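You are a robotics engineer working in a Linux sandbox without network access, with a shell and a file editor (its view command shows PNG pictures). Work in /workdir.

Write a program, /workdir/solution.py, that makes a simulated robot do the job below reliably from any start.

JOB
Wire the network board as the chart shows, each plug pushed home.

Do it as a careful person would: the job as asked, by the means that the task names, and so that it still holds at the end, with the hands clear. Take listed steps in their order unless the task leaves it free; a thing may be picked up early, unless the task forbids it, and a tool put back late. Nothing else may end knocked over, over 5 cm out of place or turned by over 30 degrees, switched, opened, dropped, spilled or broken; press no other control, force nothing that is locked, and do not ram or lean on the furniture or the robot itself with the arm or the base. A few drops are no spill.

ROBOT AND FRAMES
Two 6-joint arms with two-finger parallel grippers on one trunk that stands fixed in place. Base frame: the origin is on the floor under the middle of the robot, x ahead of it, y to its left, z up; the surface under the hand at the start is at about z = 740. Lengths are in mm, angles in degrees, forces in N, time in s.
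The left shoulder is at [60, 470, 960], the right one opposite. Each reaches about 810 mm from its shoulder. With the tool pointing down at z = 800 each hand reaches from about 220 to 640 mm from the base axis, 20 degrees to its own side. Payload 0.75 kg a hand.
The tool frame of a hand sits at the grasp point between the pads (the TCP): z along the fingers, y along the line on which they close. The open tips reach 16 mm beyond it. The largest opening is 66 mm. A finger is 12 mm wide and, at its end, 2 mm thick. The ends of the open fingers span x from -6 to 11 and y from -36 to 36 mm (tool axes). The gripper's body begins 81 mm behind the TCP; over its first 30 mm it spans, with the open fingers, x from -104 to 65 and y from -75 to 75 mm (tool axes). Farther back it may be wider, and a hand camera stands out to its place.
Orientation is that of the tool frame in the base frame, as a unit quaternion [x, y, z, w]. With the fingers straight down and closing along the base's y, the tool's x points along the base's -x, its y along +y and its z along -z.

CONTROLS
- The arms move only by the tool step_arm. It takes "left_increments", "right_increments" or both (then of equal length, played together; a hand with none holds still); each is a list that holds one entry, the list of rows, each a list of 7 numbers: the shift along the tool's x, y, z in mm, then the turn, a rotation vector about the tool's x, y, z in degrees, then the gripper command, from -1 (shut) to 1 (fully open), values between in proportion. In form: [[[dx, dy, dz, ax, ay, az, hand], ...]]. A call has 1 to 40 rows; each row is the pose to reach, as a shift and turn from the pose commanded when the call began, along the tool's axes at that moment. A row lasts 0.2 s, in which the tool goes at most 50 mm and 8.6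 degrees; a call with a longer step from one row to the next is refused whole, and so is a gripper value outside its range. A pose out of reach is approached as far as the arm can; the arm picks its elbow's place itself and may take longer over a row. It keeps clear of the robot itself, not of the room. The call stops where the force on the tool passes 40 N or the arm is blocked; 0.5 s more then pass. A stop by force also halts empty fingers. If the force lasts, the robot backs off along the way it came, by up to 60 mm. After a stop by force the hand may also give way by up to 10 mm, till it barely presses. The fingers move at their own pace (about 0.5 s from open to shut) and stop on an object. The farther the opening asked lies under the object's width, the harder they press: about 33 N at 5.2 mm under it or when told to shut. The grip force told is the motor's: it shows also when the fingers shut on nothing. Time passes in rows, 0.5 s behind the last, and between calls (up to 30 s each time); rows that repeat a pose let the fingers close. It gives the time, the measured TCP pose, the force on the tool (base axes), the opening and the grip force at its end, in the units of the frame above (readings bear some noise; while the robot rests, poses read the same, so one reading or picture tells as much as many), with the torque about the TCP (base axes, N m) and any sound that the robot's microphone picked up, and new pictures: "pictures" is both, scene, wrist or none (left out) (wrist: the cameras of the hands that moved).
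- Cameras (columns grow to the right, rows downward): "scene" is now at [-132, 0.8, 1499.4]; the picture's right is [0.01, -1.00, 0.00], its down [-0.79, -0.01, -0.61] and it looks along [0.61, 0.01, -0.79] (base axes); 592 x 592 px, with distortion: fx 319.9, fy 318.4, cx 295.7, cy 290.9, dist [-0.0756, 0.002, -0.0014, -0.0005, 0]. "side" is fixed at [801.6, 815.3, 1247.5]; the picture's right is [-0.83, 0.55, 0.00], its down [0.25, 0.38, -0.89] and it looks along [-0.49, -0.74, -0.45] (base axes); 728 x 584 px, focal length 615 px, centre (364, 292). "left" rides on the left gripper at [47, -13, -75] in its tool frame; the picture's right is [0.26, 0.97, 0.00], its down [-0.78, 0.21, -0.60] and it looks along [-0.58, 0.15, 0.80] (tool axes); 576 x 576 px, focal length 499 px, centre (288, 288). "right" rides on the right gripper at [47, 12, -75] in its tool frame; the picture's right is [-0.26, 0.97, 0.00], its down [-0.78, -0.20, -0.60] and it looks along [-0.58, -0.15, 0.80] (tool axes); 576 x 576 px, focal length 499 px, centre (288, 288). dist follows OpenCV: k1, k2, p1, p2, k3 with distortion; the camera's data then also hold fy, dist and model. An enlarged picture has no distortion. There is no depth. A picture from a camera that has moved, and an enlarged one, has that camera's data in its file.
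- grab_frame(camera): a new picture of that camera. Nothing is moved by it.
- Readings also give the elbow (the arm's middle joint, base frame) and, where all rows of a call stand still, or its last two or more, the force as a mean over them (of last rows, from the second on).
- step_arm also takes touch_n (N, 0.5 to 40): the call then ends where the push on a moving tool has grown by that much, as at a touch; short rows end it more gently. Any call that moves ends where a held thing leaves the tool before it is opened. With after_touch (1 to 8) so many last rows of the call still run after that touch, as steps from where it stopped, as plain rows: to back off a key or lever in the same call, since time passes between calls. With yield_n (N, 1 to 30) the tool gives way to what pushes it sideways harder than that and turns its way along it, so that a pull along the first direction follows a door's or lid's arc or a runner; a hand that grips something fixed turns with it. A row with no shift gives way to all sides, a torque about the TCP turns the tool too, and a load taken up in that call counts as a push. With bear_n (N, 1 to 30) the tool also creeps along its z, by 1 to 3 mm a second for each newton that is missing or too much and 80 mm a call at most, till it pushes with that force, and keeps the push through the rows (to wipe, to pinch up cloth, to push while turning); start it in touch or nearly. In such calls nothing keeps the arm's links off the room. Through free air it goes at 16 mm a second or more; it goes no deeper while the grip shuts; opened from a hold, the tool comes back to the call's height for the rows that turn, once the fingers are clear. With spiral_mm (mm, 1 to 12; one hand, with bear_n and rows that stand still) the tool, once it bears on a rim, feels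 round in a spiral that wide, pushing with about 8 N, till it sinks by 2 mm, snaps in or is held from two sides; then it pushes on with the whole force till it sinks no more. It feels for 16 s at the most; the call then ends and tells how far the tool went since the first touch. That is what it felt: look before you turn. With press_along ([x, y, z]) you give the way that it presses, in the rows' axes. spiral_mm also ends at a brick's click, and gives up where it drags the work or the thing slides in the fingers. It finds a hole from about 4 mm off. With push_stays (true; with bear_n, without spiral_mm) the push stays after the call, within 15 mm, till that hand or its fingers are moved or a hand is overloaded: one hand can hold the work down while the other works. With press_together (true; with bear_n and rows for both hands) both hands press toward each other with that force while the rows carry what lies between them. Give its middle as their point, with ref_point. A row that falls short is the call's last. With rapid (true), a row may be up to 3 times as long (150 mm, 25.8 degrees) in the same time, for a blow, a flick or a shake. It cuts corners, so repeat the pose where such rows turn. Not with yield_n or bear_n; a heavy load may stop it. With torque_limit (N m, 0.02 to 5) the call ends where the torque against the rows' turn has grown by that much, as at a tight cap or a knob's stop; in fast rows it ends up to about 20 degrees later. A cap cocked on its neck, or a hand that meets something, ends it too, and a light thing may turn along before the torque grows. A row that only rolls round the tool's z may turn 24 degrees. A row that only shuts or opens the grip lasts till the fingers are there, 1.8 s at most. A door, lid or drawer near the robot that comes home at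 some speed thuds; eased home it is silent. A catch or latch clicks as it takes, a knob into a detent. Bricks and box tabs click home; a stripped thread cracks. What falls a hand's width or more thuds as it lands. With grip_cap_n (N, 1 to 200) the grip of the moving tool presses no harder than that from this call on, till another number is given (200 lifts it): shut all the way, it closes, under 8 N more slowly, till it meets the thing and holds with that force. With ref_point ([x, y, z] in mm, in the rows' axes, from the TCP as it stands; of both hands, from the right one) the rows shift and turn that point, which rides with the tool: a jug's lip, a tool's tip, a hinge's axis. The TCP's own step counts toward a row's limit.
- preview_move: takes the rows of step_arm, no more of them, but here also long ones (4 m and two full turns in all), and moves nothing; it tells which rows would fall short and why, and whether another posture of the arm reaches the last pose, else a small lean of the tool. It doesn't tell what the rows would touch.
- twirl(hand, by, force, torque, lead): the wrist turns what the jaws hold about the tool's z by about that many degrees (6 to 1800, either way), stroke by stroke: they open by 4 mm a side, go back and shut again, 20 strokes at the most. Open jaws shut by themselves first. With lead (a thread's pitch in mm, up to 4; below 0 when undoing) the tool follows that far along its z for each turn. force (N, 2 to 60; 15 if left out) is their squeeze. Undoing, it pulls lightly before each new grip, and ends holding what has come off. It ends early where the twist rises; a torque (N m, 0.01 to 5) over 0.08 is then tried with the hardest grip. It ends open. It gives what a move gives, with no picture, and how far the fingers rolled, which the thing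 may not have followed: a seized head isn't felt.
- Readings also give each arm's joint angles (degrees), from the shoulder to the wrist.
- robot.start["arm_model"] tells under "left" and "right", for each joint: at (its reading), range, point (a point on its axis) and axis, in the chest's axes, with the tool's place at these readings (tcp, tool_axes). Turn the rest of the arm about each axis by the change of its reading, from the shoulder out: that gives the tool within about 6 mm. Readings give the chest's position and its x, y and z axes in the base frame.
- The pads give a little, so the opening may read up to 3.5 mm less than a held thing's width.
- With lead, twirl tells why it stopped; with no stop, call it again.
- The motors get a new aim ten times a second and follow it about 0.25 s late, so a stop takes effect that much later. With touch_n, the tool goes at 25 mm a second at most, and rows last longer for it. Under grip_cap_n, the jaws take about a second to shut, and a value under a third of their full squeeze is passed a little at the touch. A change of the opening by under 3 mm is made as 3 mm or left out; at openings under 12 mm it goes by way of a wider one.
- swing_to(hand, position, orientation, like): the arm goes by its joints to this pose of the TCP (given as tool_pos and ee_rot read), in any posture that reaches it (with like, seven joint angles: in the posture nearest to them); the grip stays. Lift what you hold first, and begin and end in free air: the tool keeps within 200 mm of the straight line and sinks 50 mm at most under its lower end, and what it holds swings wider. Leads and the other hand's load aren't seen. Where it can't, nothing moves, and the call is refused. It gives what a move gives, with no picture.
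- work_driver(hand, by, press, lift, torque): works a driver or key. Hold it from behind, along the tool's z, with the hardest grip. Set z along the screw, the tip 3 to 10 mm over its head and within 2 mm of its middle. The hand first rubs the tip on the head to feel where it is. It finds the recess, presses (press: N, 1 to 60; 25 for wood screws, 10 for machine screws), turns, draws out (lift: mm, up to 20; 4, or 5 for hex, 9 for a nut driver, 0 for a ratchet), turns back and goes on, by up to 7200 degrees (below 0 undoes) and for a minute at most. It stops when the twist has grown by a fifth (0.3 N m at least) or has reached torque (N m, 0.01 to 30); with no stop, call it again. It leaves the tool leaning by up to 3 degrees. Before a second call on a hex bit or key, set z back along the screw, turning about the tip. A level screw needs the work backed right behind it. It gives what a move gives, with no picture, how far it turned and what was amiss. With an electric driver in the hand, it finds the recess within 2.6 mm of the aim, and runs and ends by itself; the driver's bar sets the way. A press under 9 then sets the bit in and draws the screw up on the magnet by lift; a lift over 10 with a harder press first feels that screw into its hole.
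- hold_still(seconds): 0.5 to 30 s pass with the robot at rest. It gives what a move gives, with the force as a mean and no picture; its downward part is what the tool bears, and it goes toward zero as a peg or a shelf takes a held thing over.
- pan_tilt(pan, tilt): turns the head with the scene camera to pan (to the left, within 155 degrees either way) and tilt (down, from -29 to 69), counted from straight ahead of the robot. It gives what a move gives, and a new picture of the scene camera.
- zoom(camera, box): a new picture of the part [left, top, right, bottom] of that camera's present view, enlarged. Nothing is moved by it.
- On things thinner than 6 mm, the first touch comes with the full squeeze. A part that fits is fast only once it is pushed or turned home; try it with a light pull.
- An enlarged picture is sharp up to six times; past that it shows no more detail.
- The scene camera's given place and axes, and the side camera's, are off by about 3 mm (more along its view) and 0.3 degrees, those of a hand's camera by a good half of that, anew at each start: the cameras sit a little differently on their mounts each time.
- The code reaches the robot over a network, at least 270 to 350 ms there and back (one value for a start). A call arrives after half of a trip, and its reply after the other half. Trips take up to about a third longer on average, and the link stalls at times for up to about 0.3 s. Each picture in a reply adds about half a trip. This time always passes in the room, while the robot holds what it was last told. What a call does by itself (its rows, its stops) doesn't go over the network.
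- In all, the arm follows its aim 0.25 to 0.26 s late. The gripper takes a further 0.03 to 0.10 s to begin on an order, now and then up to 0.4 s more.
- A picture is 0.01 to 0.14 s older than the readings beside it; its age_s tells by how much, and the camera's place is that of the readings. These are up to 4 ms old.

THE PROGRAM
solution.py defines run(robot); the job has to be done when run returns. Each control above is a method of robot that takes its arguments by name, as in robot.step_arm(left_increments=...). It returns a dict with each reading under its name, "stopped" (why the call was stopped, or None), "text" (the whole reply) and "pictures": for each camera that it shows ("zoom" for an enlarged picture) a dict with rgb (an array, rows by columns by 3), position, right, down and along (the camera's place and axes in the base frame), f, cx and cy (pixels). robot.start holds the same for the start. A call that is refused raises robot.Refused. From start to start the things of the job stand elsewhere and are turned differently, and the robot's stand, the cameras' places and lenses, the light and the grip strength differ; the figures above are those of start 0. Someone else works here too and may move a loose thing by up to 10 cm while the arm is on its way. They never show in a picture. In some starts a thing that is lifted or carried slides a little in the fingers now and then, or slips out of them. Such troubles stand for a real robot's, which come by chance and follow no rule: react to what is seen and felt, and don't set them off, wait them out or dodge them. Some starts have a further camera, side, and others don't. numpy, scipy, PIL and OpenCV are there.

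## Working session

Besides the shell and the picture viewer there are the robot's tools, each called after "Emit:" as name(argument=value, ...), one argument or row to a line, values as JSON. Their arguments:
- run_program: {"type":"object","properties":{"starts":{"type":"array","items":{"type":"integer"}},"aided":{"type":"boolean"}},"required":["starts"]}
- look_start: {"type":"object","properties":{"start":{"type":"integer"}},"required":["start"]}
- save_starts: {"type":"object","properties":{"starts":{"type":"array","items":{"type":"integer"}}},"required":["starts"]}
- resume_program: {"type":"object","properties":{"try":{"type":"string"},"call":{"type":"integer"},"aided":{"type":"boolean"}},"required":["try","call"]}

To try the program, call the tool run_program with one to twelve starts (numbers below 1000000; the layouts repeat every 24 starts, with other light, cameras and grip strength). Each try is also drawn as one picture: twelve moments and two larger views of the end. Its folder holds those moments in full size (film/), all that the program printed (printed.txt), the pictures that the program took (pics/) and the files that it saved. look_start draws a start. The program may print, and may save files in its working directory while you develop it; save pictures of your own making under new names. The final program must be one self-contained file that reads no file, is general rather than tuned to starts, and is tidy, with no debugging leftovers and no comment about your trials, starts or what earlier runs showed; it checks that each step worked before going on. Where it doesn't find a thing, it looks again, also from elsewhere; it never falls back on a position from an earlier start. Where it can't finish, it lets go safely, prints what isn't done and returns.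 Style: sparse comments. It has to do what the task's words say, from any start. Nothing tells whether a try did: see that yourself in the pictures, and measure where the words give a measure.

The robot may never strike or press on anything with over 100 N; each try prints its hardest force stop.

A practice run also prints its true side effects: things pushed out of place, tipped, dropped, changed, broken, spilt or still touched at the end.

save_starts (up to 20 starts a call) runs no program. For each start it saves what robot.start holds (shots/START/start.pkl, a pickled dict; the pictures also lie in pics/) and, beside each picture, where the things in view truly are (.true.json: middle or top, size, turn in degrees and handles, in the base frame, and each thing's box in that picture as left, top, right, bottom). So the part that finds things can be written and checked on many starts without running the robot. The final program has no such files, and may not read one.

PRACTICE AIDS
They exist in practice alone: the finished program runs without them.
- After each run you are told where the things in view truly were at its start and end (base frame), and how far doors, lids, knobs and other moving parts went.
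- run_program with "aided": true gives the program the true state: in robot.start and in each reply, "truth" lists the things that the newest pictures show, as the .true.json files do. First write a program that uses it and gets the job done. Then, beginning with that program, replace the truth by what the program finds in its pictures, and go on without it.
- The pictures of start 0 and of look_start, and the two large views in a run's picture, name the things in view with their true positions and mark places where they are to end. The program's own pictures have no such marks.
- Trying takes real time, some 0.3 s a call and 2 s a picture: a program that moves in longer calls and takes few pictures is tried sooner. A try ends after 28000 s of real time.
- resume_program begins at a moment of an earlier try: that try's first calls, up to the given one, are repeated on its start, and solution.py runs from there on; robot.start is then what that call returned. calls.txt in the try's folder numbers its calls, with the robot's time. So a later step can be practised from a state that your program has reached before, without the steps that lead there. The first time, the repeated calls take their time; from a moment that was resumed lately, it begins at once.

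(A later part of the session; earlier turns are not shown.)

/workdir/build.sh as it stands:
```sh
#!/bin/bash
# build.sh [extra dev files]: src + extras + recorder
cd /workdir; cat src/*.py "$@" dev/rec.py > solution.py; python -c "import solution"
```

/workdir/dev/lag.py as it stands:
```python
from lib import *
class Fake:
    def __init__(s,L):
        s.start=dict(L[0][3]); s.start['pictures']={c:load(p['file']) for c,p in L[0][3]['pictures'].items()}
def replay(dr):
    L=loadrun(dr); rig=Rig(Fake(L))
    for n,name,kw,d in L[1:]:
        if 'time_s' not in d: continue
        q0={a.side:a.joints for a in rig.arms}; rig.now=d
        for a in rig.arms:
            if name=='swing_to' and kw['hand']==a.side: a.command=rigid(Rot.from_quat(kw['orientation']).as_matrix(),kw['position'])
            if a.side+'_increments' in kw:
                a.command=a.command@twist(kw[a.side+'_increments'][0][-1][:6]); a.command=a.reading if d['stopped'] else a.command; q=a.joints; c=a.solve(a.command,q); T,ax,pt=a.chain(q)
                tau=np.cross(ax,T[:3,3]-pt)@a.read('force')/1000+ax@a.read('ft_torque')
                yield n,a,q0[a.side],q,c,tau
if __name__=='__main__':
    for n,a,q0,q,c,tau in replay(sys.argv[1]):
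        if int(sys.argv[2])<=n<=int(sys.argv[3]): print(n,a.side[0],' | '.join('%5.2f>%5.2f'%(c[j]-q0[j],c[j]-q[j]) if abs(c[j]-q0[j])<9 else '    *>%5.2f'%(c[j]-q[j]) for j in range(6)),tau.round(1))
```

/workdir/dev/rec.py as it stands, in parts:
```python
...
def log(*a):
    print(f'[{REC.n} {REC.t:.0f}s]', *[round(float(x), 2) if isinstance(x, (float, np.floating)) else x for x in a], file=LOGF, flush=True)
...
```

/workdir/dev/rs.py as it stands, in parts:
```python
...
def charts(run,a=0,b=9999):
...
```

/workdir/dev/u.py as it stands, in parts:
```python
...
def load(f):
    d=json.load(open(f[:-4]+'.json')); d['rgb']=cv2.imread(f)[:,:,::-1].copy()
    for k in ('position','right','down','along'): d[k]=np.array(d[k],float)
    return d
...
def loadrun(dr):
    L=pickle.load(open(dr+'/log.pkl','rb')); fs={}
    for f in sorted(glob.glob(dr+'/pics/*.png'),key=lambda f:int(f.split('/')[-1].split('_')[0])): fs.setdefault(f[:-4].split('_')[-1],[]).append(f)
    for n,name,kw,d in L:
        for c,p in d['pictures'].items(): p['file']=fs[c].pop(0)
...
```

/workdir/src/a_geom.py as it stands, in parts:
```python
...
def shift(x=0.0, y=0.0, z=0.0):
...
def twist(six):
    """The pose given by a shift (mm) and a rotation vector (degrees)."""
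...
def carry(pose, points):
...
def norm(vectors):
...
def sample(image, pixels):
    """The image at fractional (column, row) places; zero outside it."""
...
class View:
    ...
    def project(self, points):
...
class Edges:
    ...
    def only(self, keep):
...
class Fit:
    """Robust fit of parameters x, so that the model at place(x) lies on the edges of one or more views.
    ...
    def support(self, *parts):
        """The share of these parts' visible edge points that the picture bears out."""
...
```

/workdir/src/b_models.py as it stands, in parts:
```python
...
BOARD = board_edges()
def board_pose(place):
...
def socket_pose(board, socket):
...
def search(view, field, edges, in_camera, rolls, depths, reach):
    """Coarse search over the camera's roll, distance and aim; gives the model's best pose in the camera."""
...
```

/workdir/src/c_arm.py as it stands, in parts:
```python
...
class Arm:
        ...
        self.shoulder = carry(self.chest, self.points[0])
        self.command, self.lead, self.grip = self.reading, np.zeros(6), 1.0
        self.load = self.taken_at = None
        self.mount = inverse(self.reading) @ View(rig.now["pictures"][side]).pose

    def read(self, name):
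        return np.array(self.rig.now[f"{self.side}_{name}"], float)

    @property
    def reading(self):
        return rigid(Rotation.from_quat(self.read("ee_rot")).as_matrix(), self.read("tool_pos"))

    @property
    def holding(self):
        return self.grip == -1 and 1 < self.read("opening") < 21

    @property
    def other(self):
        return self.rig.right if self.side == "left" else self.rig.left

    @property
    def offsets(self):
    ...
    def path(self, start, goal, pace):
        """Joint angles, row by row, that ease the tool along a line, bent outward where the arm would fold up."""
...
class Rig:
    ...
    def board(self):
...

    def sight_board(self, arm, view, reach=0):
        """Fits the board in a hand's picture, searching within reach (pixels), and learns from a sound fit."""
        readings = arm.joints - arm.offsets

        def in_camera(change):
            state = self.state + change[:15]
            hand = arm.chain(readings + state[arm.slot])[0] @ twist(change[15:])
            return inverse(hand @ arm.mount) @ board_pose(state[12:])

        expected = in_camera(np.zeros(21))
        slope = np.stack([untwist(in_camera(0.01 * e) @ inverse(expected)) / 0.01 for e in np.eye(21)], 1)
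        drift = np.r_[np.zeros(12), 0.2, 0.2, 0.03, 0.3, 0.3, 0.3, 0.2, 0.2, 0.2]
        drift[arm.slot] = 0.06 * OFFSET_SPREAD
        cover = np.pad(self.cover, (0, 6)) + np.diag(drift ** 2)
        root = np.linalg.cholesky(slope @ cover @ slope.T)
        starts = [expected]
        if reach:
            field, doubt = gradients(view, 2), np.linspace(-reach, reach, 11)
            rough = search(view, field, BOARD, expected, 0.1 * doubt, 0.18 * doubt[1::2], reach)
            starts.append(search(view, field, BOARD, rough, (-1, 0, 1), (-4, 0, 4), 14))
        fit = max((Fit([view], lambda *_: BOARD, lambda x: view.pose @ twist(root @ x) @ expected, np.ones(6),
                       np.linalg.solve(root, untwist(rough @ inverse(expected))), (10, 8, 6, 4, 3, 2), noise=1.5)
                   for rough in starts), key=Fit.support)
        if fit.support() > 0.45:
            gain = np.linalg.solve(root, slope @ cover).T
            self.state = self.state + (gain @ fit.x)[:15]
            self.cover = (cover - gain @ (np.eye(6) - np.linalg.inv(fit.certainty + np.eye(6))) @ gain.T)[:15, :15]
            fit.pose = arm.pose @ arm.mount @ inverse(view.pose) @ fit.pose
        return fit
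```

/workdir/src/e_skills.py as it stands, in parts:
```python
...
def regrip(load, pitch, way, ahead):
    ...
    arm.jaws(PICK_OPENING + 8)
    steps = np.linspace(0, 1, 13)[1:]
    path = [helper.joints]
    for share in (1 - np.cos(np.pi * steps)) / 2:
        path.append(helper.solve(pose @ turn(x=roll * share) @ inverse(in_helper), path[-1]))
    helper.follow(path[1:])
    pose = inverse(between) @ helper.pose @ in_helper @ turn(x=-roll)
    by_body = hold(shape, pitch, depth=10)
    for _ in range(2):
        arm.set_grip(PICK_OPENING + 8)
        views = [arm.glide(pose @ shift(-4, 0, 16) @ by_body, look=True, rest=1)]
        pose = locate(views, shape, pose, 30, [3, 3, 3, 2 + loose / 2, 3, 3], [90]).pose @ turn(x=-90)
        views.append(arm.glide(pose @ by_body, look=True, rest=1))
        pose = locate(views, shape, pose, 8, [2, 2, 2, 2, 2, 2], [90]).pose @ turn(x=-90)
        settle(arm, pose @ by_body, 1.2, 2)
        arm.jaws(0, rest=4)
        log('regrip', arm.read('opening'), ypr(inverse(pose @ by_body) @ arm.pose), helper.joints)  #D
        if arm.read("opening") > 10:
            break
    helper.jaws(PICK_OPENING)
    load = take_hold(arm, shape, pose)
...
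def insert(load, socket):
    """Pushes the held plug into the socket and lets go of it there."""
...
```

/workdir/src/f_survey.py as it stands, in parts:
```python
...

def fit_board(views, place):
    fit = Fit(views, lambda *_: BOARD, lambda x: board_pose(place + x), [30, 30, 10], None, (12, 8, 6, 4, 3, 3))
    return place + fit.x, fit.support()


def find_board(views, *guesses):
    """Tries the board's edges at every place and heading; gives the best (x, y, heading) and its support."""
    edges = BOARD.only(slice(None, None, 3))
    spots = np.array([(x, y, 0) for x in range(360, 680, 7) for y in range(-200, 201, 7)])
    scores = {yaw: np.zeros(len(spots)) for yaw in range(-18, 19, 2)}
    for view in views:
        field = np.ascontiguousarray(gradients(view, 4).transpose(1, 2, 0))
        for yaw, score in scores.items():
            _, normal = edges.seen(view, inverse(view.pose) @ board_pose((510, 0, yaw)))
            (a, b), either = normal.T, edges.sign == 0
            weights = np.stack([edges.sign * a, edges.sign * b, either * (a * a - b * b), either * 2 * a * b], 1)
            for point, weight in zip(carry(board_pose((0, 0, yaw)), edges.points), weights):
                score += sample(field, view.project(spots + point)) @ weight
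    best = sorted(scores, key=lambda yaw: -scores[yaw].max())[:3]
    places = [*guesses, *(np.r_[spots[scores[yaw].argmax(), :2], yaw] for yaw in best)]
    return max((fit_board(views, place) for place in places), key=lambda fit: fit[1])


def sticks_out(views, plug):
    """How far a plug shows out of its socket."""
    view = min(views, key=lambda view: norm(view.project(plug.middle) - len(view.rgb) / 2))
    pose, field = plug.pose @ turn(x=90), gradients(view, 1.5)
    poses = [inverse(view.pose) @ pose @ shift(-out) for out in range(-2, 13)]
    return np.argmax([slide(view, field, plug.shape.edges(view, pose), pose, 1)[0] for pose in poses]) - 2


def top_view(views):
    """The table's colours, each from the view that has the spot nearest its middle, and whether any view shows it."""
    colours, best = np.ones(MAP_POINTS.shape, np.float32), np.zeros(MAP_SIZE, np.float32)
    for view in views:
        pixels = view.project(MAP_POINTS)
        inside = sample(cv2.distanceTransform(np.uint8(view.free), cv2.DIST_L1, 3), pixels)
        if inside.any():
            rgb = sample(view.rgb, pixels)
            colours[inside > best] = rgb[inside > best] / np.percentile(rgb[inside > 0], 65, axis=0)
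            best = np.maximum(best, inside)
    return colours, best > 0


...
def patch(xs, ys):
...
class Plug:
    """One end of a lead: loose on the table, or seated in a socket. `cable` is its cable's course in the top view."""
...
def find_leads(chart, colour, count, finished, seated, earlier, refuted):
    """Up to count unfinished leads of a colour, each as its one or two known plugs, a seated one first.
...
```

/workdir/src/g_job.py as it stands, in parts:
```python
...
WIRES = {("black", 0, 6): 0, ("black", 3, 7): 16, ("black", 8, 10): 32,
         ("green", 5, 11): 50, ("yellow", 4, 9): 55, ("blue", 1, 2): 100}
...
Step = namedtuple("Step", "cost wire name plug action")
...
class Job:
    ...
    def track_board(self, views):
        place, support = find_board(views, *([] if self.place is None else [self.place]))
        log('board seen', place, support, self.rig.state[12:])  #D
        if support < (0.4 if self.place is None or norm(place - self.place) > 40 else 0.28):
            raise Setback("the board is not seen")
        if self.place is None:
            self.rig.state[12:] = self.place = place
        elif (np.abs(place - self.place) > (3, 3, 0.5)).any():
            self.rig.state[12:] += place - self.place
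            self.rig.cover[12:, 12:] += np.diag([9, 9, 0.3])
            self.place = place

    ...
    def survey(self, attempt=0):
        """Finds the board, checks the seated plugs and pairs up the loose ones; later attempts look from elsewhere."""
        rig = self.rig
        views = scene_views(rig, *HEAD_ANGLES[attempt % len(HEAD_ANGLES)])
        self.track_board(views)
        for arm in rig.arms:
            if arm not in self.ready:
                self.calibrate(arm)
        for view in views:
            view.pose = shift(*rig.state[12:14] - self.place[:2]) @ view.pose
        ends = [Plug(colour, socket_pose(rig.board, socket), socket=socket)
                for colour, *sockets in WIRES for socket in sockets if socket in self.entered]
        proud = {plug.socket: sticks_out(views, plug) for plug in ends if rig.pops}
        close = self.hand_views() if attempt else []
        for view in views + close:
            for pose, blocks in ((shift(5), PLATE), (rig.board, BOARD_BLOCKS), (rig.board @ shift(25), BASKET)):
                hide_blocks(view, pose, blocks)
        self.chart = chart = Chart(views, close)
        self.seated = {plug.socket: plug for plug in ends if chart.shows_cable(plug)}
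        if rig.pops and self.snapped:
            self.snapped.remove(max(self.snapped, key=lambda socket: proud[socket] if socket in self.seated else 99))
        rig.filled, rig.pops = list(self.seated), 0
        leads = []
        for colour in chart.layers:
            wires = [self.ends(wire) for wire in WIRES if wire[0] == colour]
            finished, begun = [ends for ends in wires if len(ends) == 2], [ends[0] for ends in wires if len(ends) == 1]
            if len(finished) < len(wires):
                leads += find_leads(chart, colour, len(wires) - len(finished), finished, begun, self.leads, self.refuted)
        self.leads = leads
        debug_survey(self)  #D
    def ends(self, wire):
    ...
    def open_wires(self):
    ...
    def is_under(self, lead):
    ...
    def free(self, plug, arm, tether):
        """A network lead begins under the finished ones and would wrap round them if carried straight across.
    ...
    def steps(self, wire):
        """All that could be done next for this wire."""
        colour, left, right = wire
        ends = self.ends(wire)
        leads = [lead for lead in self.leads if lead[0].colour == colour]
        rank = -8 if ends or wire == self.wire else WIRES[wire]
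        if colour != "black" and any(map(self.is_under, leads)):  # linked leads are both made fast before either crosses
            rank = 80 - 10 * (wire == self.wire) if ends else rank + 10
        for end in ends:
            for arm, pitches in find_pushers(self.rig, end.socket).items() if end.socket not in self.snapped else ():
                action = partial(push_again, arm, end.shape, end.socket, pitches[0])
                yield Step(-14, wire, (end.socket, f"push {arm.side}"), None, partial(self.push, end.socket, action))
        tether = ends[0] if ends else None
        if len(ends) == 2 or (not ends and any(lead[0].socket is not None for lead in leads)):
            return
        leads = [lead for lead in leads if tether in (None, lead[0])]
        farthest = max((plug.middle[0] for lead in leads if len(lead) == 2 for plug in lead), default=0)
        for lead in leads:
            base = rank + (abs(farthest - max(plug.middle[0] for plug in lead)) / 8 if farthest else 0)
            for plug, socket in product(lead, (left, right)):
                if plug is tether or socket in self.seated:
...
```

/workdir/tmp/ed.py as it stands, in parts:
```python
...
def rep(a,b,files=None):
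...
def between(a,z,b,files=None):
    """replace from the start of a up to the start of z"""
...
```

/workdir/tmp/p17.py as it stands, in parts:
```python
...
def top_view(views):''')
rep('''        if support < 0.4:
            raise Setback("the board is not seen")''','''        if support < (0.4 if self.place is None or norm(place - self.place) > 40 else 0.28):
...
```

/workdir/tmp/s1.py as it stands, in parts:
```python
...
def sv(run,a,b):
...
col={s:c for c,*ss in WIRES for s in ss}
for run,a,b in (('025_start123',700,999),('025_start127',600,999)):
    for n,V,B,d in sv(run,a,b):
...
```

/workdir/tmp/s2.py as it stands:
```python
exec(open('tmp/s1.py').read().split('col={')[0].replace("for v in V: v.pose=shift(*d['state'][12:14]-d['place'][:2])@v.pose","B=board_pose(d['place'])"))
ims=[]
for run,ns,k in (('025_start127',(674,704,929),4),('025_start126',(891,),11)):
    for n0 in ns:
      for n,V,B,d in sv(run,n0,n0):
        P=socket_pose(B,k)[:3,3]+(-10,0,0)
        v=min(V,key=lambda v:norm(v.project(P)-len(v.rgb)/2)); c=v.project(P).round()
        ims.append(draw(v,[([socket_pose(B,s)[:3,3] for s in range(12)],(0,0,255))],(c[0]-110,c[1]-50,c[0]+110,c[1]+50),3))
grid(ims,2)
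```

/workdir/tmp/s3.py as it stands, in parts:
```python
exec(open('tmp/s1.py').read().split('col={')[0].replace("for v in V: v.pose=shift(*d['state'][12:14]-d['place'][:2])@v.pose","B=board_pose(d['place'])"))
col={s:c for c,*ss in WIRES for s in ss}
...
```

View /workdir/tmp/m.png

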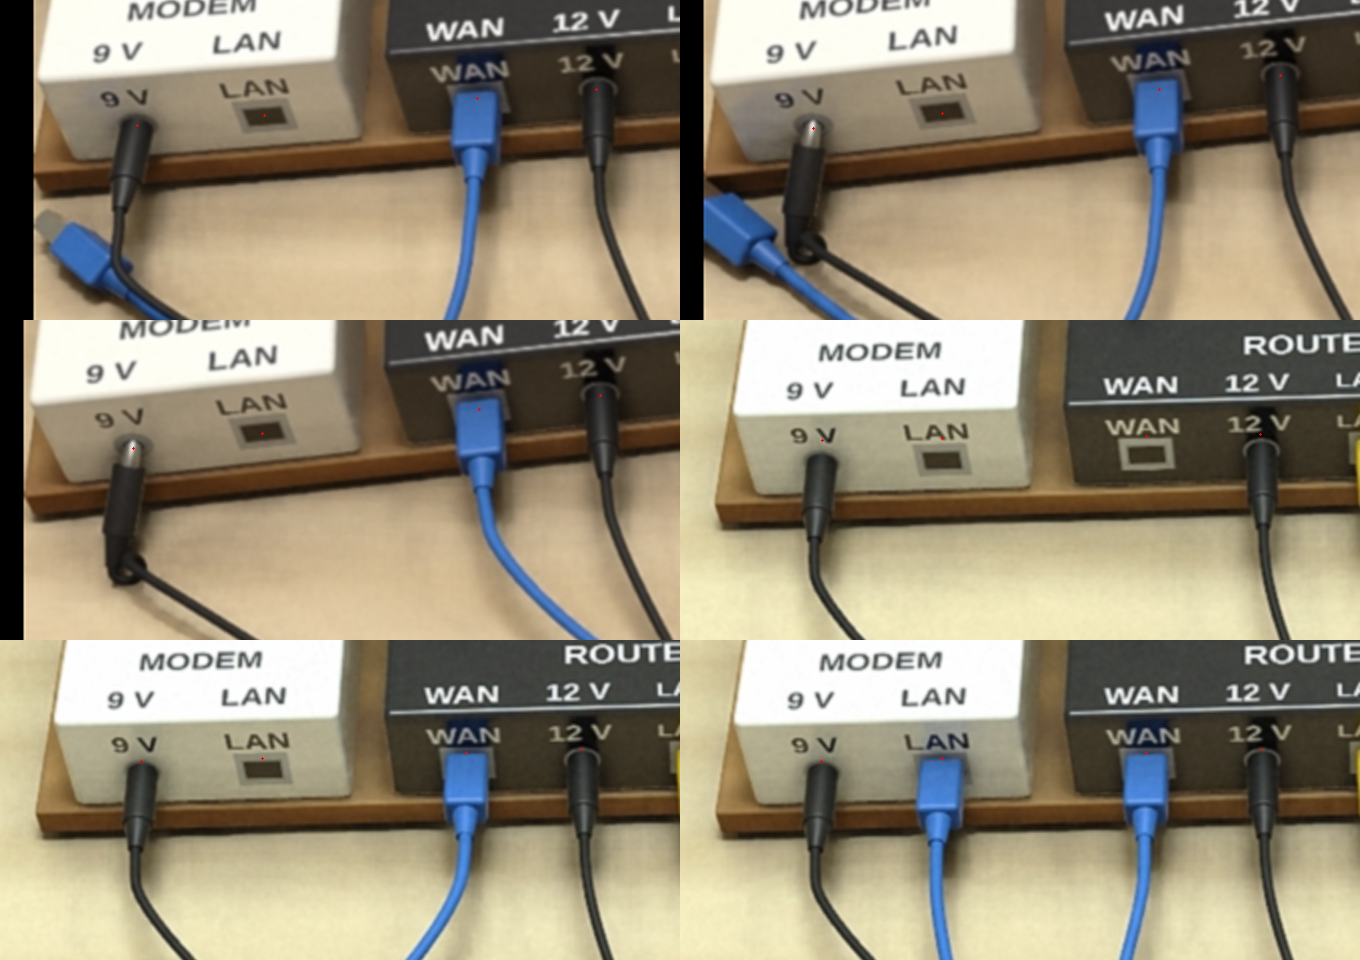

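```bash
cd /workdir && sed -i 's/c=v.project(P)/c=v.project(P).round()/' tmp/s2.py && python tmp/s2.py; sed -n 385,426p runs/025_start127/log.txt | cut -c1-170
```

```text
[640 1658s] board 0.38 0.44 9 [-44.1   0.7  16.8   0.3  17.9  -0.1] [-45.    0.7  16.7   0.2  17.9  -0.1]
[641 1663s]   locate [0.6] [0.0, 0.64, 0.0] 35 [-0.1 -0.   0.  -0.  -0.2 90. ]
[641 1663s]   locate [0.78] [0.0, 0.78, 0.0] 36 [ 0.6  0.   3.3  0.   0.2 90. ]
[641 1663s] board 0.27 0.0 0 [-20.2   2.8   4.9  -0.   -0.1   0.7] [-19.2   2.9   5.1   0.1  -0.1   0.7]
[642 1665s]   locate [0.69] [0.0, 0.69, 0.0] 36 [-0.1 -0.   0.  -0.  -0.  90. ]
[642 1665s]   locate [0.67] [0.0, 0.67, 0.0] 36 [-0.7 -0.   0.  -0.   0.1 90. ]
[642 1665s] board 0.4 1.0 8 [-18.   -1.4  -0.7   0.2   0.1  -0.2] [-19.9  -2.3  -1.5   0.2   0.3  -0.2]
[643 1667s] creep [-16.67  -0.68   0.14] [-2.7 -1.8  2.5]
[644 1668s] creep [-14.9    1.27  -0.2 ] [-4.5 -2.1  1.6]
[645 1669s] creep [-12.21  -0.56  -0.82] [-4.3 -2.8  2.2]
[646 1670s] creep [-8.51 -0.02 -0.1 ] [-4.  -3.1  2.9]
[648 1674s] push 4 [-7.6 -0.3 -0.4 -0.   0.1  0.1] [-2. -1. -0.] [0. 0. 0.] [0.3 0.3 0.2] [-2.  5. 28.]
[649 1677s] push 8 [-6.6 -0.4 -1.5 -0.1  0.2  0.2] [-6.  2. -0.] [ 0. -0. -0.] [0.2 0.3 0.2] [-1.  5. 28.]
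[650 1682s] push 12 [-6.3 -0.3 -3.6 -0.5  0.4  0.1] [-11.   1.  -1.] [-0.  0. -0.] [0.3 0.6 0.2] [ 4.  2. 25.]
[651 1686s] push 14 [-5.  -0.5 -4.2 -0.4  0.1 -0.2] [-10.   2.  -1.] [-0.  1. -0.] [0.2 0.6 0.1] [ 6.  2. 27.]
[652 1691s] push 16 [-2.9 -0.3 -4.2 -0.1  0.1  0.1] [-10.   2.  -1.] [-0.  1. -0.] [0.2 0.6 0.2] [ 3.  4. 26.]
[653 1695s] push 18 [-0.3 -0.3 -4.8 -0.2  0.3  0.1] [-11.   1.  -0.] [-0.  2. -1.] [0.1 0.6 0.1] [ 8.  2. 26.]
[654 1700s] push 20 [ 2.3 -0.8 -2.7 -0.   0.1 -0.3] [-16.   0.   0.] [-0.  2. -1.] [0.2 0.7 0. ] [11.  0. 28.]
[655 1704s] push 22 [ 2.4 -0.9 -3.5 -0.3  0.2 -0.4] [-22.  -2.   3.] [-0.  2. -1.] [-0.2  0.6 -0. ] [ 5.  7. 27.]
[656 1709s] push 24 [ 3.9 -1.  -3.6 -0.3  0.1 -0.6] [-23.  -1.   3.] [-0.  2. -1.] [-0.8  0.5 -0.3] [ 6.  6. 27.]
[657 1714s] push 26 [ 7.  -1.3 -2.9 -0.3 -0.3 -0.4] [-21.  -0.   1.] [-0.  2. -1.] [-1.5  0.  -0.4] [ 9.  4. 29.]
[658 1718s] push 28 [10.9 -1.6 -2.5 -0.3 -0.2 -0.5] [-20.   2.   0.] [-0.  2. -1.] [-2.9 -1.  -0. ] [ 9.  5. 28.]
[659 1723s] push 31 [15.6 -1.9 -1.9  0.1 -0.1 -0.5] [-23.   1.   0.] [-0.  2. -1.] [-4.6 -2.3 -0.1] [ 9.  6. 28.]
[674 1752s] board seen [523.34 -79.93   3.68] 0.41 [508.23 -79.02   0.58]
[674 1752s] survey [0, 3, 4, 5, 6, 7, 8, 10, 11] [] blu c-10 403,374,59 445,355,55 | yel c16 #4 444,-156,105
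[674 1752s] ===== 9 pull -0.46 0 [ 441. -144.  105.] ['right', 20, 0, 'right']
[674 1752s] rest at [296.  60. 747.  70.   0.   0.]
[675 1768s]   locate [0.49, 0.5, 0.82, 0.65, 0.54, 0.69] [0.62, 0.97, 0.57] 105 [ 1.5  0.6  0.3  2.9  0.4 62.1]
[676 1770s]   locate [0.63, 0.55, 0.54, 0.61, 0.6, 0.53, 0.78, 0.79, 0.83, 0.6, 0.61, 0.55, 0.53, 0.69, 0.54, 0.59, 0.66, 0.62] [0.55, 0.96, 0.67] 227 [-1.   0.2  0.9 -0.
[676 1770s]   locate [0.62] [0.4, 0.95, 0.24] 250 [-0.4 -0.2 -0.  -1.   0.1  0.1]
[681 1780s] shut 6.4 [ 1.  -0.3  2.4 -0.2 -0.1  0.3] [ 435.1 -142.8  748.6  107.4    4.    63.3]
[683 1783s] cable 6.4
[689 1792s] snag [-10.8   13.17   2.58] [ 0.3 -8.5 -0.2] [336.68 -48.56 826.24]
[690 1794s] SETBACK the lead has caught on something
[704 1814s] board seen [522.33 -79.51   1.08] 0.43 [523.54 -80.25   3.67]
[704 1814s] survey [0, 3, 4, 5, 6, 7, 8, 10, 11] [] blu c-10 403,374,59 445,355,55 | yel c13 #4 452,-167,95
[704 1814s] ===== 9 drag -14.0 0 [ 451. -155.   95.] ['right']
[704 1814s] rest at [ 392.  -270.   747.   -11.1    0.     0. ]
[706 1831s]   >> stopped in row 10 (right hand): the force on the tool changed by as much as was asked; the commanded pose now lies on the row's line, as far along as the
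[709 1836s] cable 2.9
[725 1858s] board seen [523.44 -79.79   0.86] 0.44 [522.53 -79.83   1.07]
[725 1858s] survey [0, 3, 4, 5, 6, 7, 8, 10, 11] [] blu c-10 403,374,59 445,355,55 | yel c13 #4 362,-206,65
```

View /workdir/tmp/m.png

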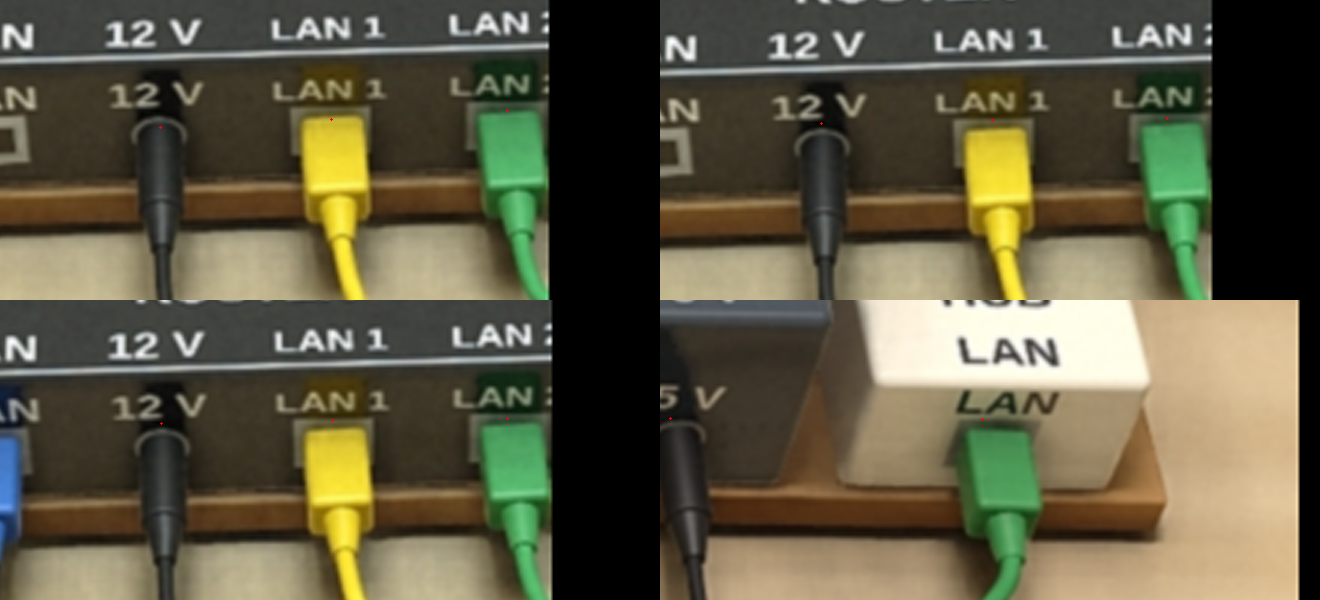

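```bash
cd /workdir; for s in 127 126 143 122; do grep "board seen" runs/025_start$s/log.txt | sed -E 's/^\[([0-9]+) .*seen \[ *([^]]*)\] ([0-9.]+).*/\1:\2 (\3)/' | tr -s ' ' | tr '\n' '|' | cut -c1-1300; echo; done
cat > tmp/s4.py <<'E'
exec(open('tmp/s1.py').read().split('col={')[0].replace("for v in V: v.pose=shift(*d['state'][12:14]-d['place'][:2])@v.pose","B=board_pose(d['place'])"))
for run,ns in (('025_start127',(17,555,674,704,929)),('025_start126',(891,)),('025_start143',(717,))):
    for n0 in ns:
      for n,V,B,d in sv(run,n0,n0):
        p=d['place']; o=[]
        for dx in (-12,-6,0,6):
            q,s=fit_board(V,p+(dx,0,0)); o.append('%s %.2f'%(q.round(1),s))
        f=Fit(V, lambda *_: BOARD, lambda x: board_pose(p+x[:3])@twist([0,0,x[3],x[4],0,0]), [30, 30, 10,5,.4], None, (12, 8, 6, 4, 3, 3))
        print(run,n,p,' | '.join(o),f.x.round(1),round(f.support(),2))
E
python tmp/s4.py
```

```text
7:508.03 -78.7 0.6 (0.92)|63:508.04 -78.79 0.59 (0.89)|99:508.04 -78.8 0.59 (0.88)|140:508.05 -78.73 0.6 (0.87)|179:508.04 -78.82 0.59 (0.83)|222:508.05 -78.79 0.59 (0.8)|264:508.04 -78.84 0.59 (0.76)|310:508.05 -78.93 0.59 (0.74)|340:508.05 -78.93 0.59 (0.74)|405:508.06 -78.99 0.59 (0.68)|477:508.07 -79.01 0.59 (0.65)|555:508.15 -79.1 0.6 (0.59)|580:508.12 -79.11 0.6 (0.6)|674:523.34 -79.93 3.68 (0.41)|704:522.33 -79.51 1.08 (0.43)|725:523.44 -79.79 0.86 (0.44)|793:524.08 -79.93 1.57 (0.44)|861:522.97 -79.27 0.89 (0.44)|929:523.38 -79.55 0.86 (0.45)|

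7:496.27 -21.06 1.3 (0.87)|63:496.02 -21.22 1.21 (0.91)|94:496.04 -21.26 1.21 (0.9)|136:496.02 -21.3 1.21 (0.88)|175:495.99 -21.26 1.2 (0.85)|208:496. -21.28 1.21 (0.85)|250:495.99 -21.36 1.21 (0.83)|294:495.99 -21.28 1.21 (0.79)|335:496. -21.25 1.21 (0.77)|411:496.02 -21.31 1.21 (0.71)|416:496.02 -21.31 1.21 (0.71)|450:496.04 -21.31 1.21 (0.7)|455:496.04 -21.32 1.21 (0.71)|471:496.04 -21.32 1.21 (0.71)|475:496.06 -21. 1.18 (0.71)|492:496.21 -21.34 1.2 (0.7)|518:496.21 -21.31 1.21 (0.7)|541:496.22 -21.33 1.2 (0.7)|573:496.21 -21.33 1.21 (0.7)|604:496.23 -21.32 1.21 (0.7)|674:496.25 -21.32 1.22 (0.65)|712:496.22 -21.29 1.21 (0.66)|724:496.23 -21.28 1.21 (0.65)|753:496.23 -21.25 1.21 (0.65)|765:496.4 -21.61 1.23 (0.66)|797:496.41 -21.58 1.22 (0.67)|809:483.87 -8.8 -0.16 (0.45)|822:483.83 -8.81 -0.19 (0.46)|891:483.99 -8.83 -0.2 (0.45)|

7:512.24 -35.37 0.49 (0.93)|59:512.15 -35.45 0.49 (0.92)|88:512.16 -35.34 0.5 (0.92)|130:512.63 -35.43 0.4 (0.89)|170:512.62 -35.36 0.41 (0.86)|195:512.62 -35.38 0.4 (0.86)|235:512.64 -35.47 0.4 (0.83)|276:512.64 -35.36 0.4 (0.81)|318:512.65 -35.25 0.41 (0.79)|387:512.68 -35.3 0.41 (0.72)|417:512.68 -35.3 0.41 (0.72)|486:512.78 -35.06 0.44 (0.67)|542:512.79 -35.1 0.43 (0.64)|572:512.78 -35.15 0.43 (0.64)|577:512.79 -35.15 0.43 (0.64)|636:512.85 -34.92 0.44 (0.6)|717:512.86 -35.01 0.44 (0.58)|760:512.91 -35.16 0.42 (0.55)|

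7:502.7 67.9 -1.26 (0.95)|57:502.7 67.84 -1.26 (0.92)|82:502.71 67.86 -1.26 (0.93)|127:502.72 67.99 -1.26 (0.87)|167:502.78 67.84 -1.24 (0.83)|193:502.7 67.84 -1.26 (0.83)|234:502.71 67.88 -1.26 (0.8)|273:502.71 67.78 -1.25 (0.77)|278:502.71 67.78 -1.25 (0.77)|328:502.67 67.59 -1.25 (0.73)|406:502.66 67.53 -1.25 (0.7)|411:502.67 67.51 -1.25 (0.71)|431:502.67 67.51 -1.25 (0.7)|435:502.8 67.26 -1.23 (0.77)|455:502.7 67.49 -1.25 (0.71)|460:502.75 67.95 -1.27 (0.71)|490:502.78 67.53 -1.25 (0.71)|508:502.78 67.52 -1.25 (0.71)|513:502.77 67.51 -1.25 (0.71)|525:502.83 67.26 -1.23 (0.76)|542:502.74 67.55 -1.25 (0.7)|547:502.75 68.09 -1.27 (0.71)|568:502.74 67.57 -1.24 (0.7)|580:502.74 67.58 -1.24 (0.7)|592:502.74 67.58 -1.24 (0.71)|612:502.74 67.59 -1.24 (0.71)|625:502.74 67.57 -1.24 (0.71)|652:502.74 67.58 -1.24 (0.71)|717:502.75 67.56 -1.24 (0.69)|

025_start127 17 [508.03 -78.7    0.6 ] [496.4 -79.2   0.4] 0.36 | [508.  -78.7   0.6] 0.92 | [508.  -78.7   0.6] 0.92 | [516.6 -79.    0.6] 0.38 [ 2.5 -0.1 -0.  -2.9  0. ] 0.96
025_start127 555 [508.03 -78.7    0.6 ] [496.3 -77.4   0.4] 0.28 | [508.2 -79.1   0.6] 0.59 | [508.1 -79.1   0.6] 0.59 | [516.7 -79.2   0.6] 0.43 [ 2.6 -0.1  0.  -2.8  0. ] 0.64
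025_start127 674 [523.34 -79.93   3.68] [511.2 -79.    4. ] 0.34 | [520.5 -79.9   3.2] 0.45 | [525.3 -79.5   3.3] 0.39 | [528.5 -79.9   4. ] 0.36 [-0.4  0.1 -0.6  2.9 -0.3] 0.44
025_start127 704 [522.33 -79.51   1.08] [511.1 -80.1   0.3] 0.30 | [516.9 -80.1   2.2] 0.61 | [523.4 -79.8   0.8] 0.46 | [529.3 -81.4   2. ] 0.38 [ 2.9 -0.8  0.2 -2.1  0.5] 0.49
025_start127 929 [522.33 -79.51   1.08] [511.7 -80.1   0.6] 0.25 | [516.9 -79.9   2.2] 0.52 | [523.4 -79.5   0.9] 0.45 | [529.1 -81.1   1.4] 0.37 [ 4.5 -0.7 -0.1 -3.9  0.1] 0.48
025_start126 891 [483.87  -8.8   -0.16] [475.6  -9.5   0.7] 0.31 | [481.   -9.   -1.1] 0.61 | [484.   -8.8  -0.2] 0.45 | [489.5 -10.   -0.2] 0.35 [-0.2 -0.1 -0.2  0.5 -0.2] 0.44
025_start143 717 [512.24 -35.37   0.49] [500.5 -33.8   0.3] 0.28 | [512.6 -35.1   0.5] 0.58 | [512.9 -35.    0.4] 0.58 | [521.3 -34.8   0.4] 0.45 [-1.3  0.1  0.1  2.2  0.2] 0.59
```

```bash
cd /workdir && cat > tmp/p18.py <<'E'
from ed import *
rep('''def fit_board(views, place):
    fit = Fit(views, lambda *_: BOARD, lambda x''','''def fit_board(views, edges, place):
    fit = Fit(views, lambda *_: edges, lambda x''')
rep('def find_board(views, *guesses):','def find_board(views, board, *guesses):')
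rep('edges = BOARD.only(slice(None, None, 3))','edges = board.only(slice(None, None, 3))')
rep('''    return max((fit_board(views, place) for place in places), key=lambda fit: fit[1])
''','''    for _ in range(2):
        place, support = max((fit_board(views, board, place) for place in places), key=lambda fit: fit[1])
        places = place + [(0, 0, 0), (-6, 0, 0), (6, 0, 0), (0, 0, 1.5), (0, 0, -1.5)]
    return place, support
''')
between('def sticks_out(','def top_view','''def sticks_out(views, socket):
    """How unlike a plug's body the socket's mouth looks: a plug that is not home shows its nose there."""
    view = min(views, key=lambda view: norm(view.project(socket[:3, 3]) - len(view.rgb) / 2))
    mouth, body = (sample(view.rgb, view.project(carry(socket, patch((x - 1, x, x + 1), (-1, 0, 1))))) for x in (-1.5, -14))
    return norm(mouth.mean(0) - body.mean(0))


''')
rep('''    def sight_board(self''','''    @property
    def edges(self):
        """The board's edges, less the sockets that plugs cover."""
        return BOARD.only(~np.isin(BOARD.part, self.filled))

    def sight_board(self''')
rep('readings = arm.joints - arm.offsets\n','readings, edges = arm.joints - arm.offsets, self.edges\n')
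rep('rough = search(view, field, BOARD, expected','rough = search(view, field, edges, expected')
rep('search(view, field, BOARD, rough,','search(view, field, edges, rough,')
rep('Fit([view], lambda *_: BOARD, lambda x: view.pose','Fit([view], lambda *_: edges, lambda x: view.pose')
rep('''        place, support = find_board(views, *(''','''        self.rig.filled = list(self.entered)
        place, support = find_board(views, self.rig.edges, *(''')
rep('''            self.place = place

    def hand_views''','''            self.place = place
        return board_pose(place)

    def hand_views''')
rep('''        self.track_board(views)
''','''        board = self.track_board(views)
        proud = {socket: sticks_out(views, socket_pose(board, socket)) for socket in self.snapped}
''')
rep('''        proud = {plug.socket: sticks_out(views, plug) for plug in ends if rig.pops}
''','')
rep('''        if rig.pops and self.snapped:
            self.snapped.remove(max(self.snapped, key=lambda socket: proud[socket] if socket in self.seated else 99))
''','''        log('proud', max(zip(proud.values(), proud), default=0))  #D
        if rig.pops and proud:
            self.snapped.remove(max(proud, key=lambda socket: proud[socket] if socket in self.seated else np.inf))
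''')
rep('''                action = partial(push_again, arm, end.shape, end.socket, pitches[0])
                yield Step(-14, wire, (end.socket, f"push {arm.side}"), None, partial(self.push, end.socket, action))
''','''                name, action = (end.socket, f"push {arm.side}"), partial(push_again, arm, end.shape, end.socket, pitches[0])
                if self.tries[name] < 3:
                    yield Step(-14, wire, name, None, partial(self.push, end.socket, action))
''')
E
PYTHONPATH=tmp python tmp/p18.py && ./build.sh
cat > tmp/s4.py <<'E'
import time
exec(open('tmp/s1.py').read().split('col={')[0].replace("for v in V: v.pose=shift(*d['state'][12:14]-d['place'][:2])@v.pose","B=board_pose(d['place'])"))
for run,ns in (('025_start127',(17,555,674,704,929)),('025_start126',(809,891,)),('025_start143',(717,)),('025_start123',(844,866,927))):
    for n0 in ns:
      for n,V,B,d in sv(run,n0,n0):
        t=time.time(); p,s=find_board(V,BOARD.only(~np.isin(BOARD.part,list(d['snapped']))),d['place'])
        print(run,n,d['place'],p,round(s,2),'%.1fs'%(time.time()-t),max([(round(sticks_out(V,socket_pose(board_pose(p),k))),k) for k in d['snapped']],default=0))
E
python tmp/s4.py
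```

```text
025_start127 17 [508.03 -78.7    0.6 ] [508.03 -78.7    0.6 ] 0.92 4.3s 0
025_start127 555 [508.03 -78.7    0.6 ] [508.11 -79.33   0.6 ] 0.88 2.9s (37, 4)
025_start127 674 [523.34 -79.93   3.68] [516.87 -80.31   2.19] 0.9 2.9s (36, 4)
025_start127 704 [522.33 -79.51   1.08] [516.87 -80.32   2.19] 0.91 2.9s (34, 4)
025_start127 929 [522.33 -79.51   1.08] [516.93 -81.02   2.2 ] 0.92 2.5s (39, 4)
025_start126 809 [483.87  -8.8   -0.16] [480.9   -8.79  -1.09] 0.88 3.1s (24, 5)
025_start126 891 [483.87  -8.8   -0.16] [480.98  -8.72  -1.1 ] 0.87 3.2s (30, 4)
025_start143 717 [512.24 -35.37   0.49] [512.98 -34.43   0.44] 0.88 2.7s (47, 10)
025_start123 844 [483.79  41.76   5.79] [483.17  41.33   5.97] 0.87 2.6s (30, 4)
025_start123 866 [470.96  35.69   8.21] [470.99  35.84   8.24] 0.87 2.6s (214, 0)
025_start123 927 [470.96  35.69   8.21] [471.06  35.71   8.23] 0.84 2.6s (210, 0)
```

```bash
cd /workdir && PYTHONPATH=tmp python - <<'E'
from ed import *
rep('if support < (0.4 if self.place is None or norm(place - self.place) > 40 else 0.28):','if support < 0.4:')
E
./build.sh; cat > tmp/u3.py <<'E'
import sys; sys.path.insert(0,'dev')
from rs import *
import lib
import importlib.util as iu; sp=iu.spec_from_file_location('lg','dev/lag.py'); m=iu.module_from_spec(sp); sp.loader.exec_module(m); Fake=m.Fake
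col={s:c for c,*ss in WIRES for s in ss}
H=[]
lib.hoist=lambda arm,spots:H.append(spots[:1])
runs=['025_start%d'%s for s in (122,123,126,127,128,129,131,139,140,141,142,143)]+['024_start%d'%s for s in (97,100,106,108,114,118)]
for run in runs[int(sys.argv[1])::2]:
    N=[(n,len(d['snapped'])) for n,tag,d in pickle.load(open('runs/'+run+'/notes.pkl','rb')) if tag=='job']
    for want in (6,7):
      ns=[n for n,k in N if k==want][:1]
      for n,C,B,d in (charts(run,ns[0],ns[0]) if ns else []):
        J=Job(Fake(list(loadrun('runs/'+run).values()))); J.rig.state=d['state']; J.chart=C; J.snapped=d['snapped']; J.seated={k:Plug(col[k],socket_pose(B,k),socket=k) for k in d['snapped']}; J.rig.filled=list(J.seated)
        J.leads=[l for c in ('green','yellow','blue') for l in find_leads(C,c,1,[],[p for p in J.seated.values() if p.colour==c],[],[])]
        S=sorted((st for w in J.open_wires() for st in J.steps(w)),key=lambda s:s.cost); s=S[0]; H.clear()
        if s.plug is not None and s.name[1]!='drag':
            J.free(s.plug,[a for a in s.action.args if isinstance(a,Arm)][0],next(iter(J.ends(s.wire)),None))
        print(run,int(run[9:])%24,n,sorted(set(d['snapped'])&{1,2,4,5,9,11}),'under:'+''.join(l[0].colour[0] for l in J.leads if J.is_under(l)),[(x.name,round(x.cost)) for x in S[:2]],np.round(H).tolist(),flush=True)
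E
python tmp/u3.py 0 > tmp/o0.txt 2>&1 & python tmp/u3.py 1 > tmp/o1.txt 2>&1; wait; cat tmp/o0.txt tmp/o1.txt
```

```text
025_start122 2 328 [] under:gy [((5, 'plug in left'), 60), ((4, 'plug in left'), 65)] [[[429.0, 300.0, 855.0]]]
025_start122 2 406 [5] under:gyb [((4, 'drag'), 74), ((4, 'pull'), 74)] []
025_start126 6 335 [] under:gy [((5, 'plug in left'), 60), ((5, 'tow'), 66)] [[[423.0, 397.0, 855.0]]]
025_start126 6 411 [5] under:gy [((4, 'plug in left'), 67), ((4, 'pull'), 72)] [[[422.0, 140.0, 855.0]]]
025_start128 8 329 [] under: [((5, 'plug in left'), 50), ((5, 'tow'), 56)] [[[430.0, 384.0, 855.0]]]
025_start128 8 398 [5] under:y [((11, 'tow'), -8), ((11, 'pull'), -2)] [[[373.0, 468.0, 944.0]]]
025_start131 11 330 [] under:b [((5, 'plug in left'), 51), ((4, 'plug in left'), 55)] [[[430.0, 343.0, 855.0]]]
025_start131 11 460 [5] under:b [((5, 'look'), -5), ((11, 'drag'), -2)] []
025_start140 20 330 [] under:g [((4, 'plug in left'), 55), ((5, 'plug in left'), 60)] [[[420.0, 500.0, 1020.0]]]
025_start140 20 406 [4] under:gyb [((5, 'plug in left'), 60), ((5, 'tow'), 66)] [[[430.0, 306.0, 855.0]]]
025_start142 22 399 [] under:gyb [((5, 'plug in left'), 60), ((4, 'plug in left'), 65)] [[[430.0, 369.0, 855.0]]]
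025_start142 22 481 [5] under:gyb [((4, 'plug in left'), 65), ((4, 'tow'), 71)] [[[456.0, 435.0, 855.0]]]
024_start97 1 315 [] under:gyb [((5, 'plug in left'), 60), ((4, 'plug in left'), 65)] [[[430.0, 321.0, 855.0]]]
024_start97 1 427 [5] under:gyb [((4, 'plug in left'), 65), ((4, 'pull'), 71)] [[[430.0, 371.0, 855.0]]]
024_start106 10 329 [] under: [((5, 'plug in left'), 50), ((4, 'plug in left'), 55)] [[[428.0, 394.0, 855.0]]]
024_start106 10 439 [5] under:y [((11, 'plug in right'), -7), ((11, 'tow'), -2)] [[]]
024_start114 18 333 [] under:gyb [((5, 'plug in left'), 60), ((4, 'plug in left'), 65)] [[[430.0, 376.0, 855.0]]]
024_start114 18 456 [5] under:yb [((5, 'look'), -5), ((11, 'drag'), -2)] []
025_start123 3 336 [] under:gy [((5, 'plug in left'), 60), ((4, 'plug in left'), 65)] [[[430.0, 327.0, 855.0]]]
025_start123 3 407 [5] under:gy [((4, 'plug in left'), 65), ((4, 'pull'), 71)] [[[430.0, 271.0, 855.0]]]
025_start127 7 310 [] under:b [((5, 'tow'), 50), ((5, 'pull'), 56)] [[[430.0, 300.0, 855.0]]]
025_start127 7 405 [5] under:b [((11, 'plug in right'), -8), ((11, 'tow'), -2)] [[]]
025_start129 9 320 [] under:y [((5, 'plug in left'), 50), ((5, 'tow'), 56)] [[[430.0, 404.0, 855.0]]]
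025_start129 9 394 [5] under:gyb [((4, 'pull'), 71), ((4, 'plug in left'), 73)] [[[430.0, 377.0, 855.0]]]
025_start139 19 350 [] under:g [((4, 'plug in left'), 55), ((5, 'plug in left'), 60)] [[[420.0, 481.0, 1020.0]]]
025_start139 19 424 [4] under:g [((9, 'tow'), -8), ((9, 'pull'), -2)] [[[378.0, 449.0, 944.0]]]
025_start141 21 345 [] under: [((5, 'look'), 53), ((4, 'plug in left'), 55)] []
025_start141 21 428 [5] under:y [((5, 'look'), -5), ((11, 'drag'), -2)] []
025_start143 23 318 [] under:y [((5, 'plug in left'), 50), ((5, 'tow'), 56)] [[[430.0, 366.0, 855.0]]]
025_start143 23 387 [5] under:b [((11, 'tow'), -6), ((11, 'pull'), 0)] [[[379.0, 391.0, 944.0]]]
024_start100 4 314 [] under:b [((5, 'plug in left'), 50), ((5, 'tow'), 56)] [[[430.0, 360.0, 855.0]]]
024_start100 4 434 [5] under:b [((5, 'look'), -5), ((11, 'drag'), -2)] []
024_start108 12 410 [] under:gy [((5, 'plug in left'), 60), ((5, 'look'), 63)] [[[379.0, 289.0, 855.0]]]
024_start108 12 548 [5] under:gyb [((4, 'plug in left'), 65), ((4, 'tow'), 71)] [[[378.0, 365.0, 855.0]]]
024_start118 22 350 [] under:gyb [((5, 'plug in left'), 60), ((4, 'plug in left'), 65)] [[[430.0, 375.0, 855.0]]]
024_start118 22 463 [4] under:gy [((5, 'plug in left'), 61), ((5, 'tow'), 67)] [[[459.0, 164.0, 855.0]]]
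```

```bash
cd /workdir && ./build.sh && rm -rf tmp/src027 && cp -r src tmp/src027 && python -c "
import ast,builtins,sys
src=open('solution.py').read(); t=ast.parse(src)
import importlib.util as iu
sp=iu.spec_from_file_location('s','solution.py'); m=iu.module_from_spec(sp); sp.loader.exec_module(m)
import symtable
def walk(s):
    for y in s.get_symbols():
        if y.is_global() and y.is_referenced() and not hasattr(m,y.get_name()) and not hasattr(builtins,y.get_name()): print('undefined',y.get_name(),s.get_name())
    for c in s.get_children(): walk(c)
walk(symtable.symtable(src,'s','exec'))
"
```

```text
undefined left top
undefined right top
undefined height top
undefined depth top
undefined y top
undefined REC work
undefined REC log
undefined LOGF log
undefined REC note
undefined REC run
undefined REC debug_survey
```

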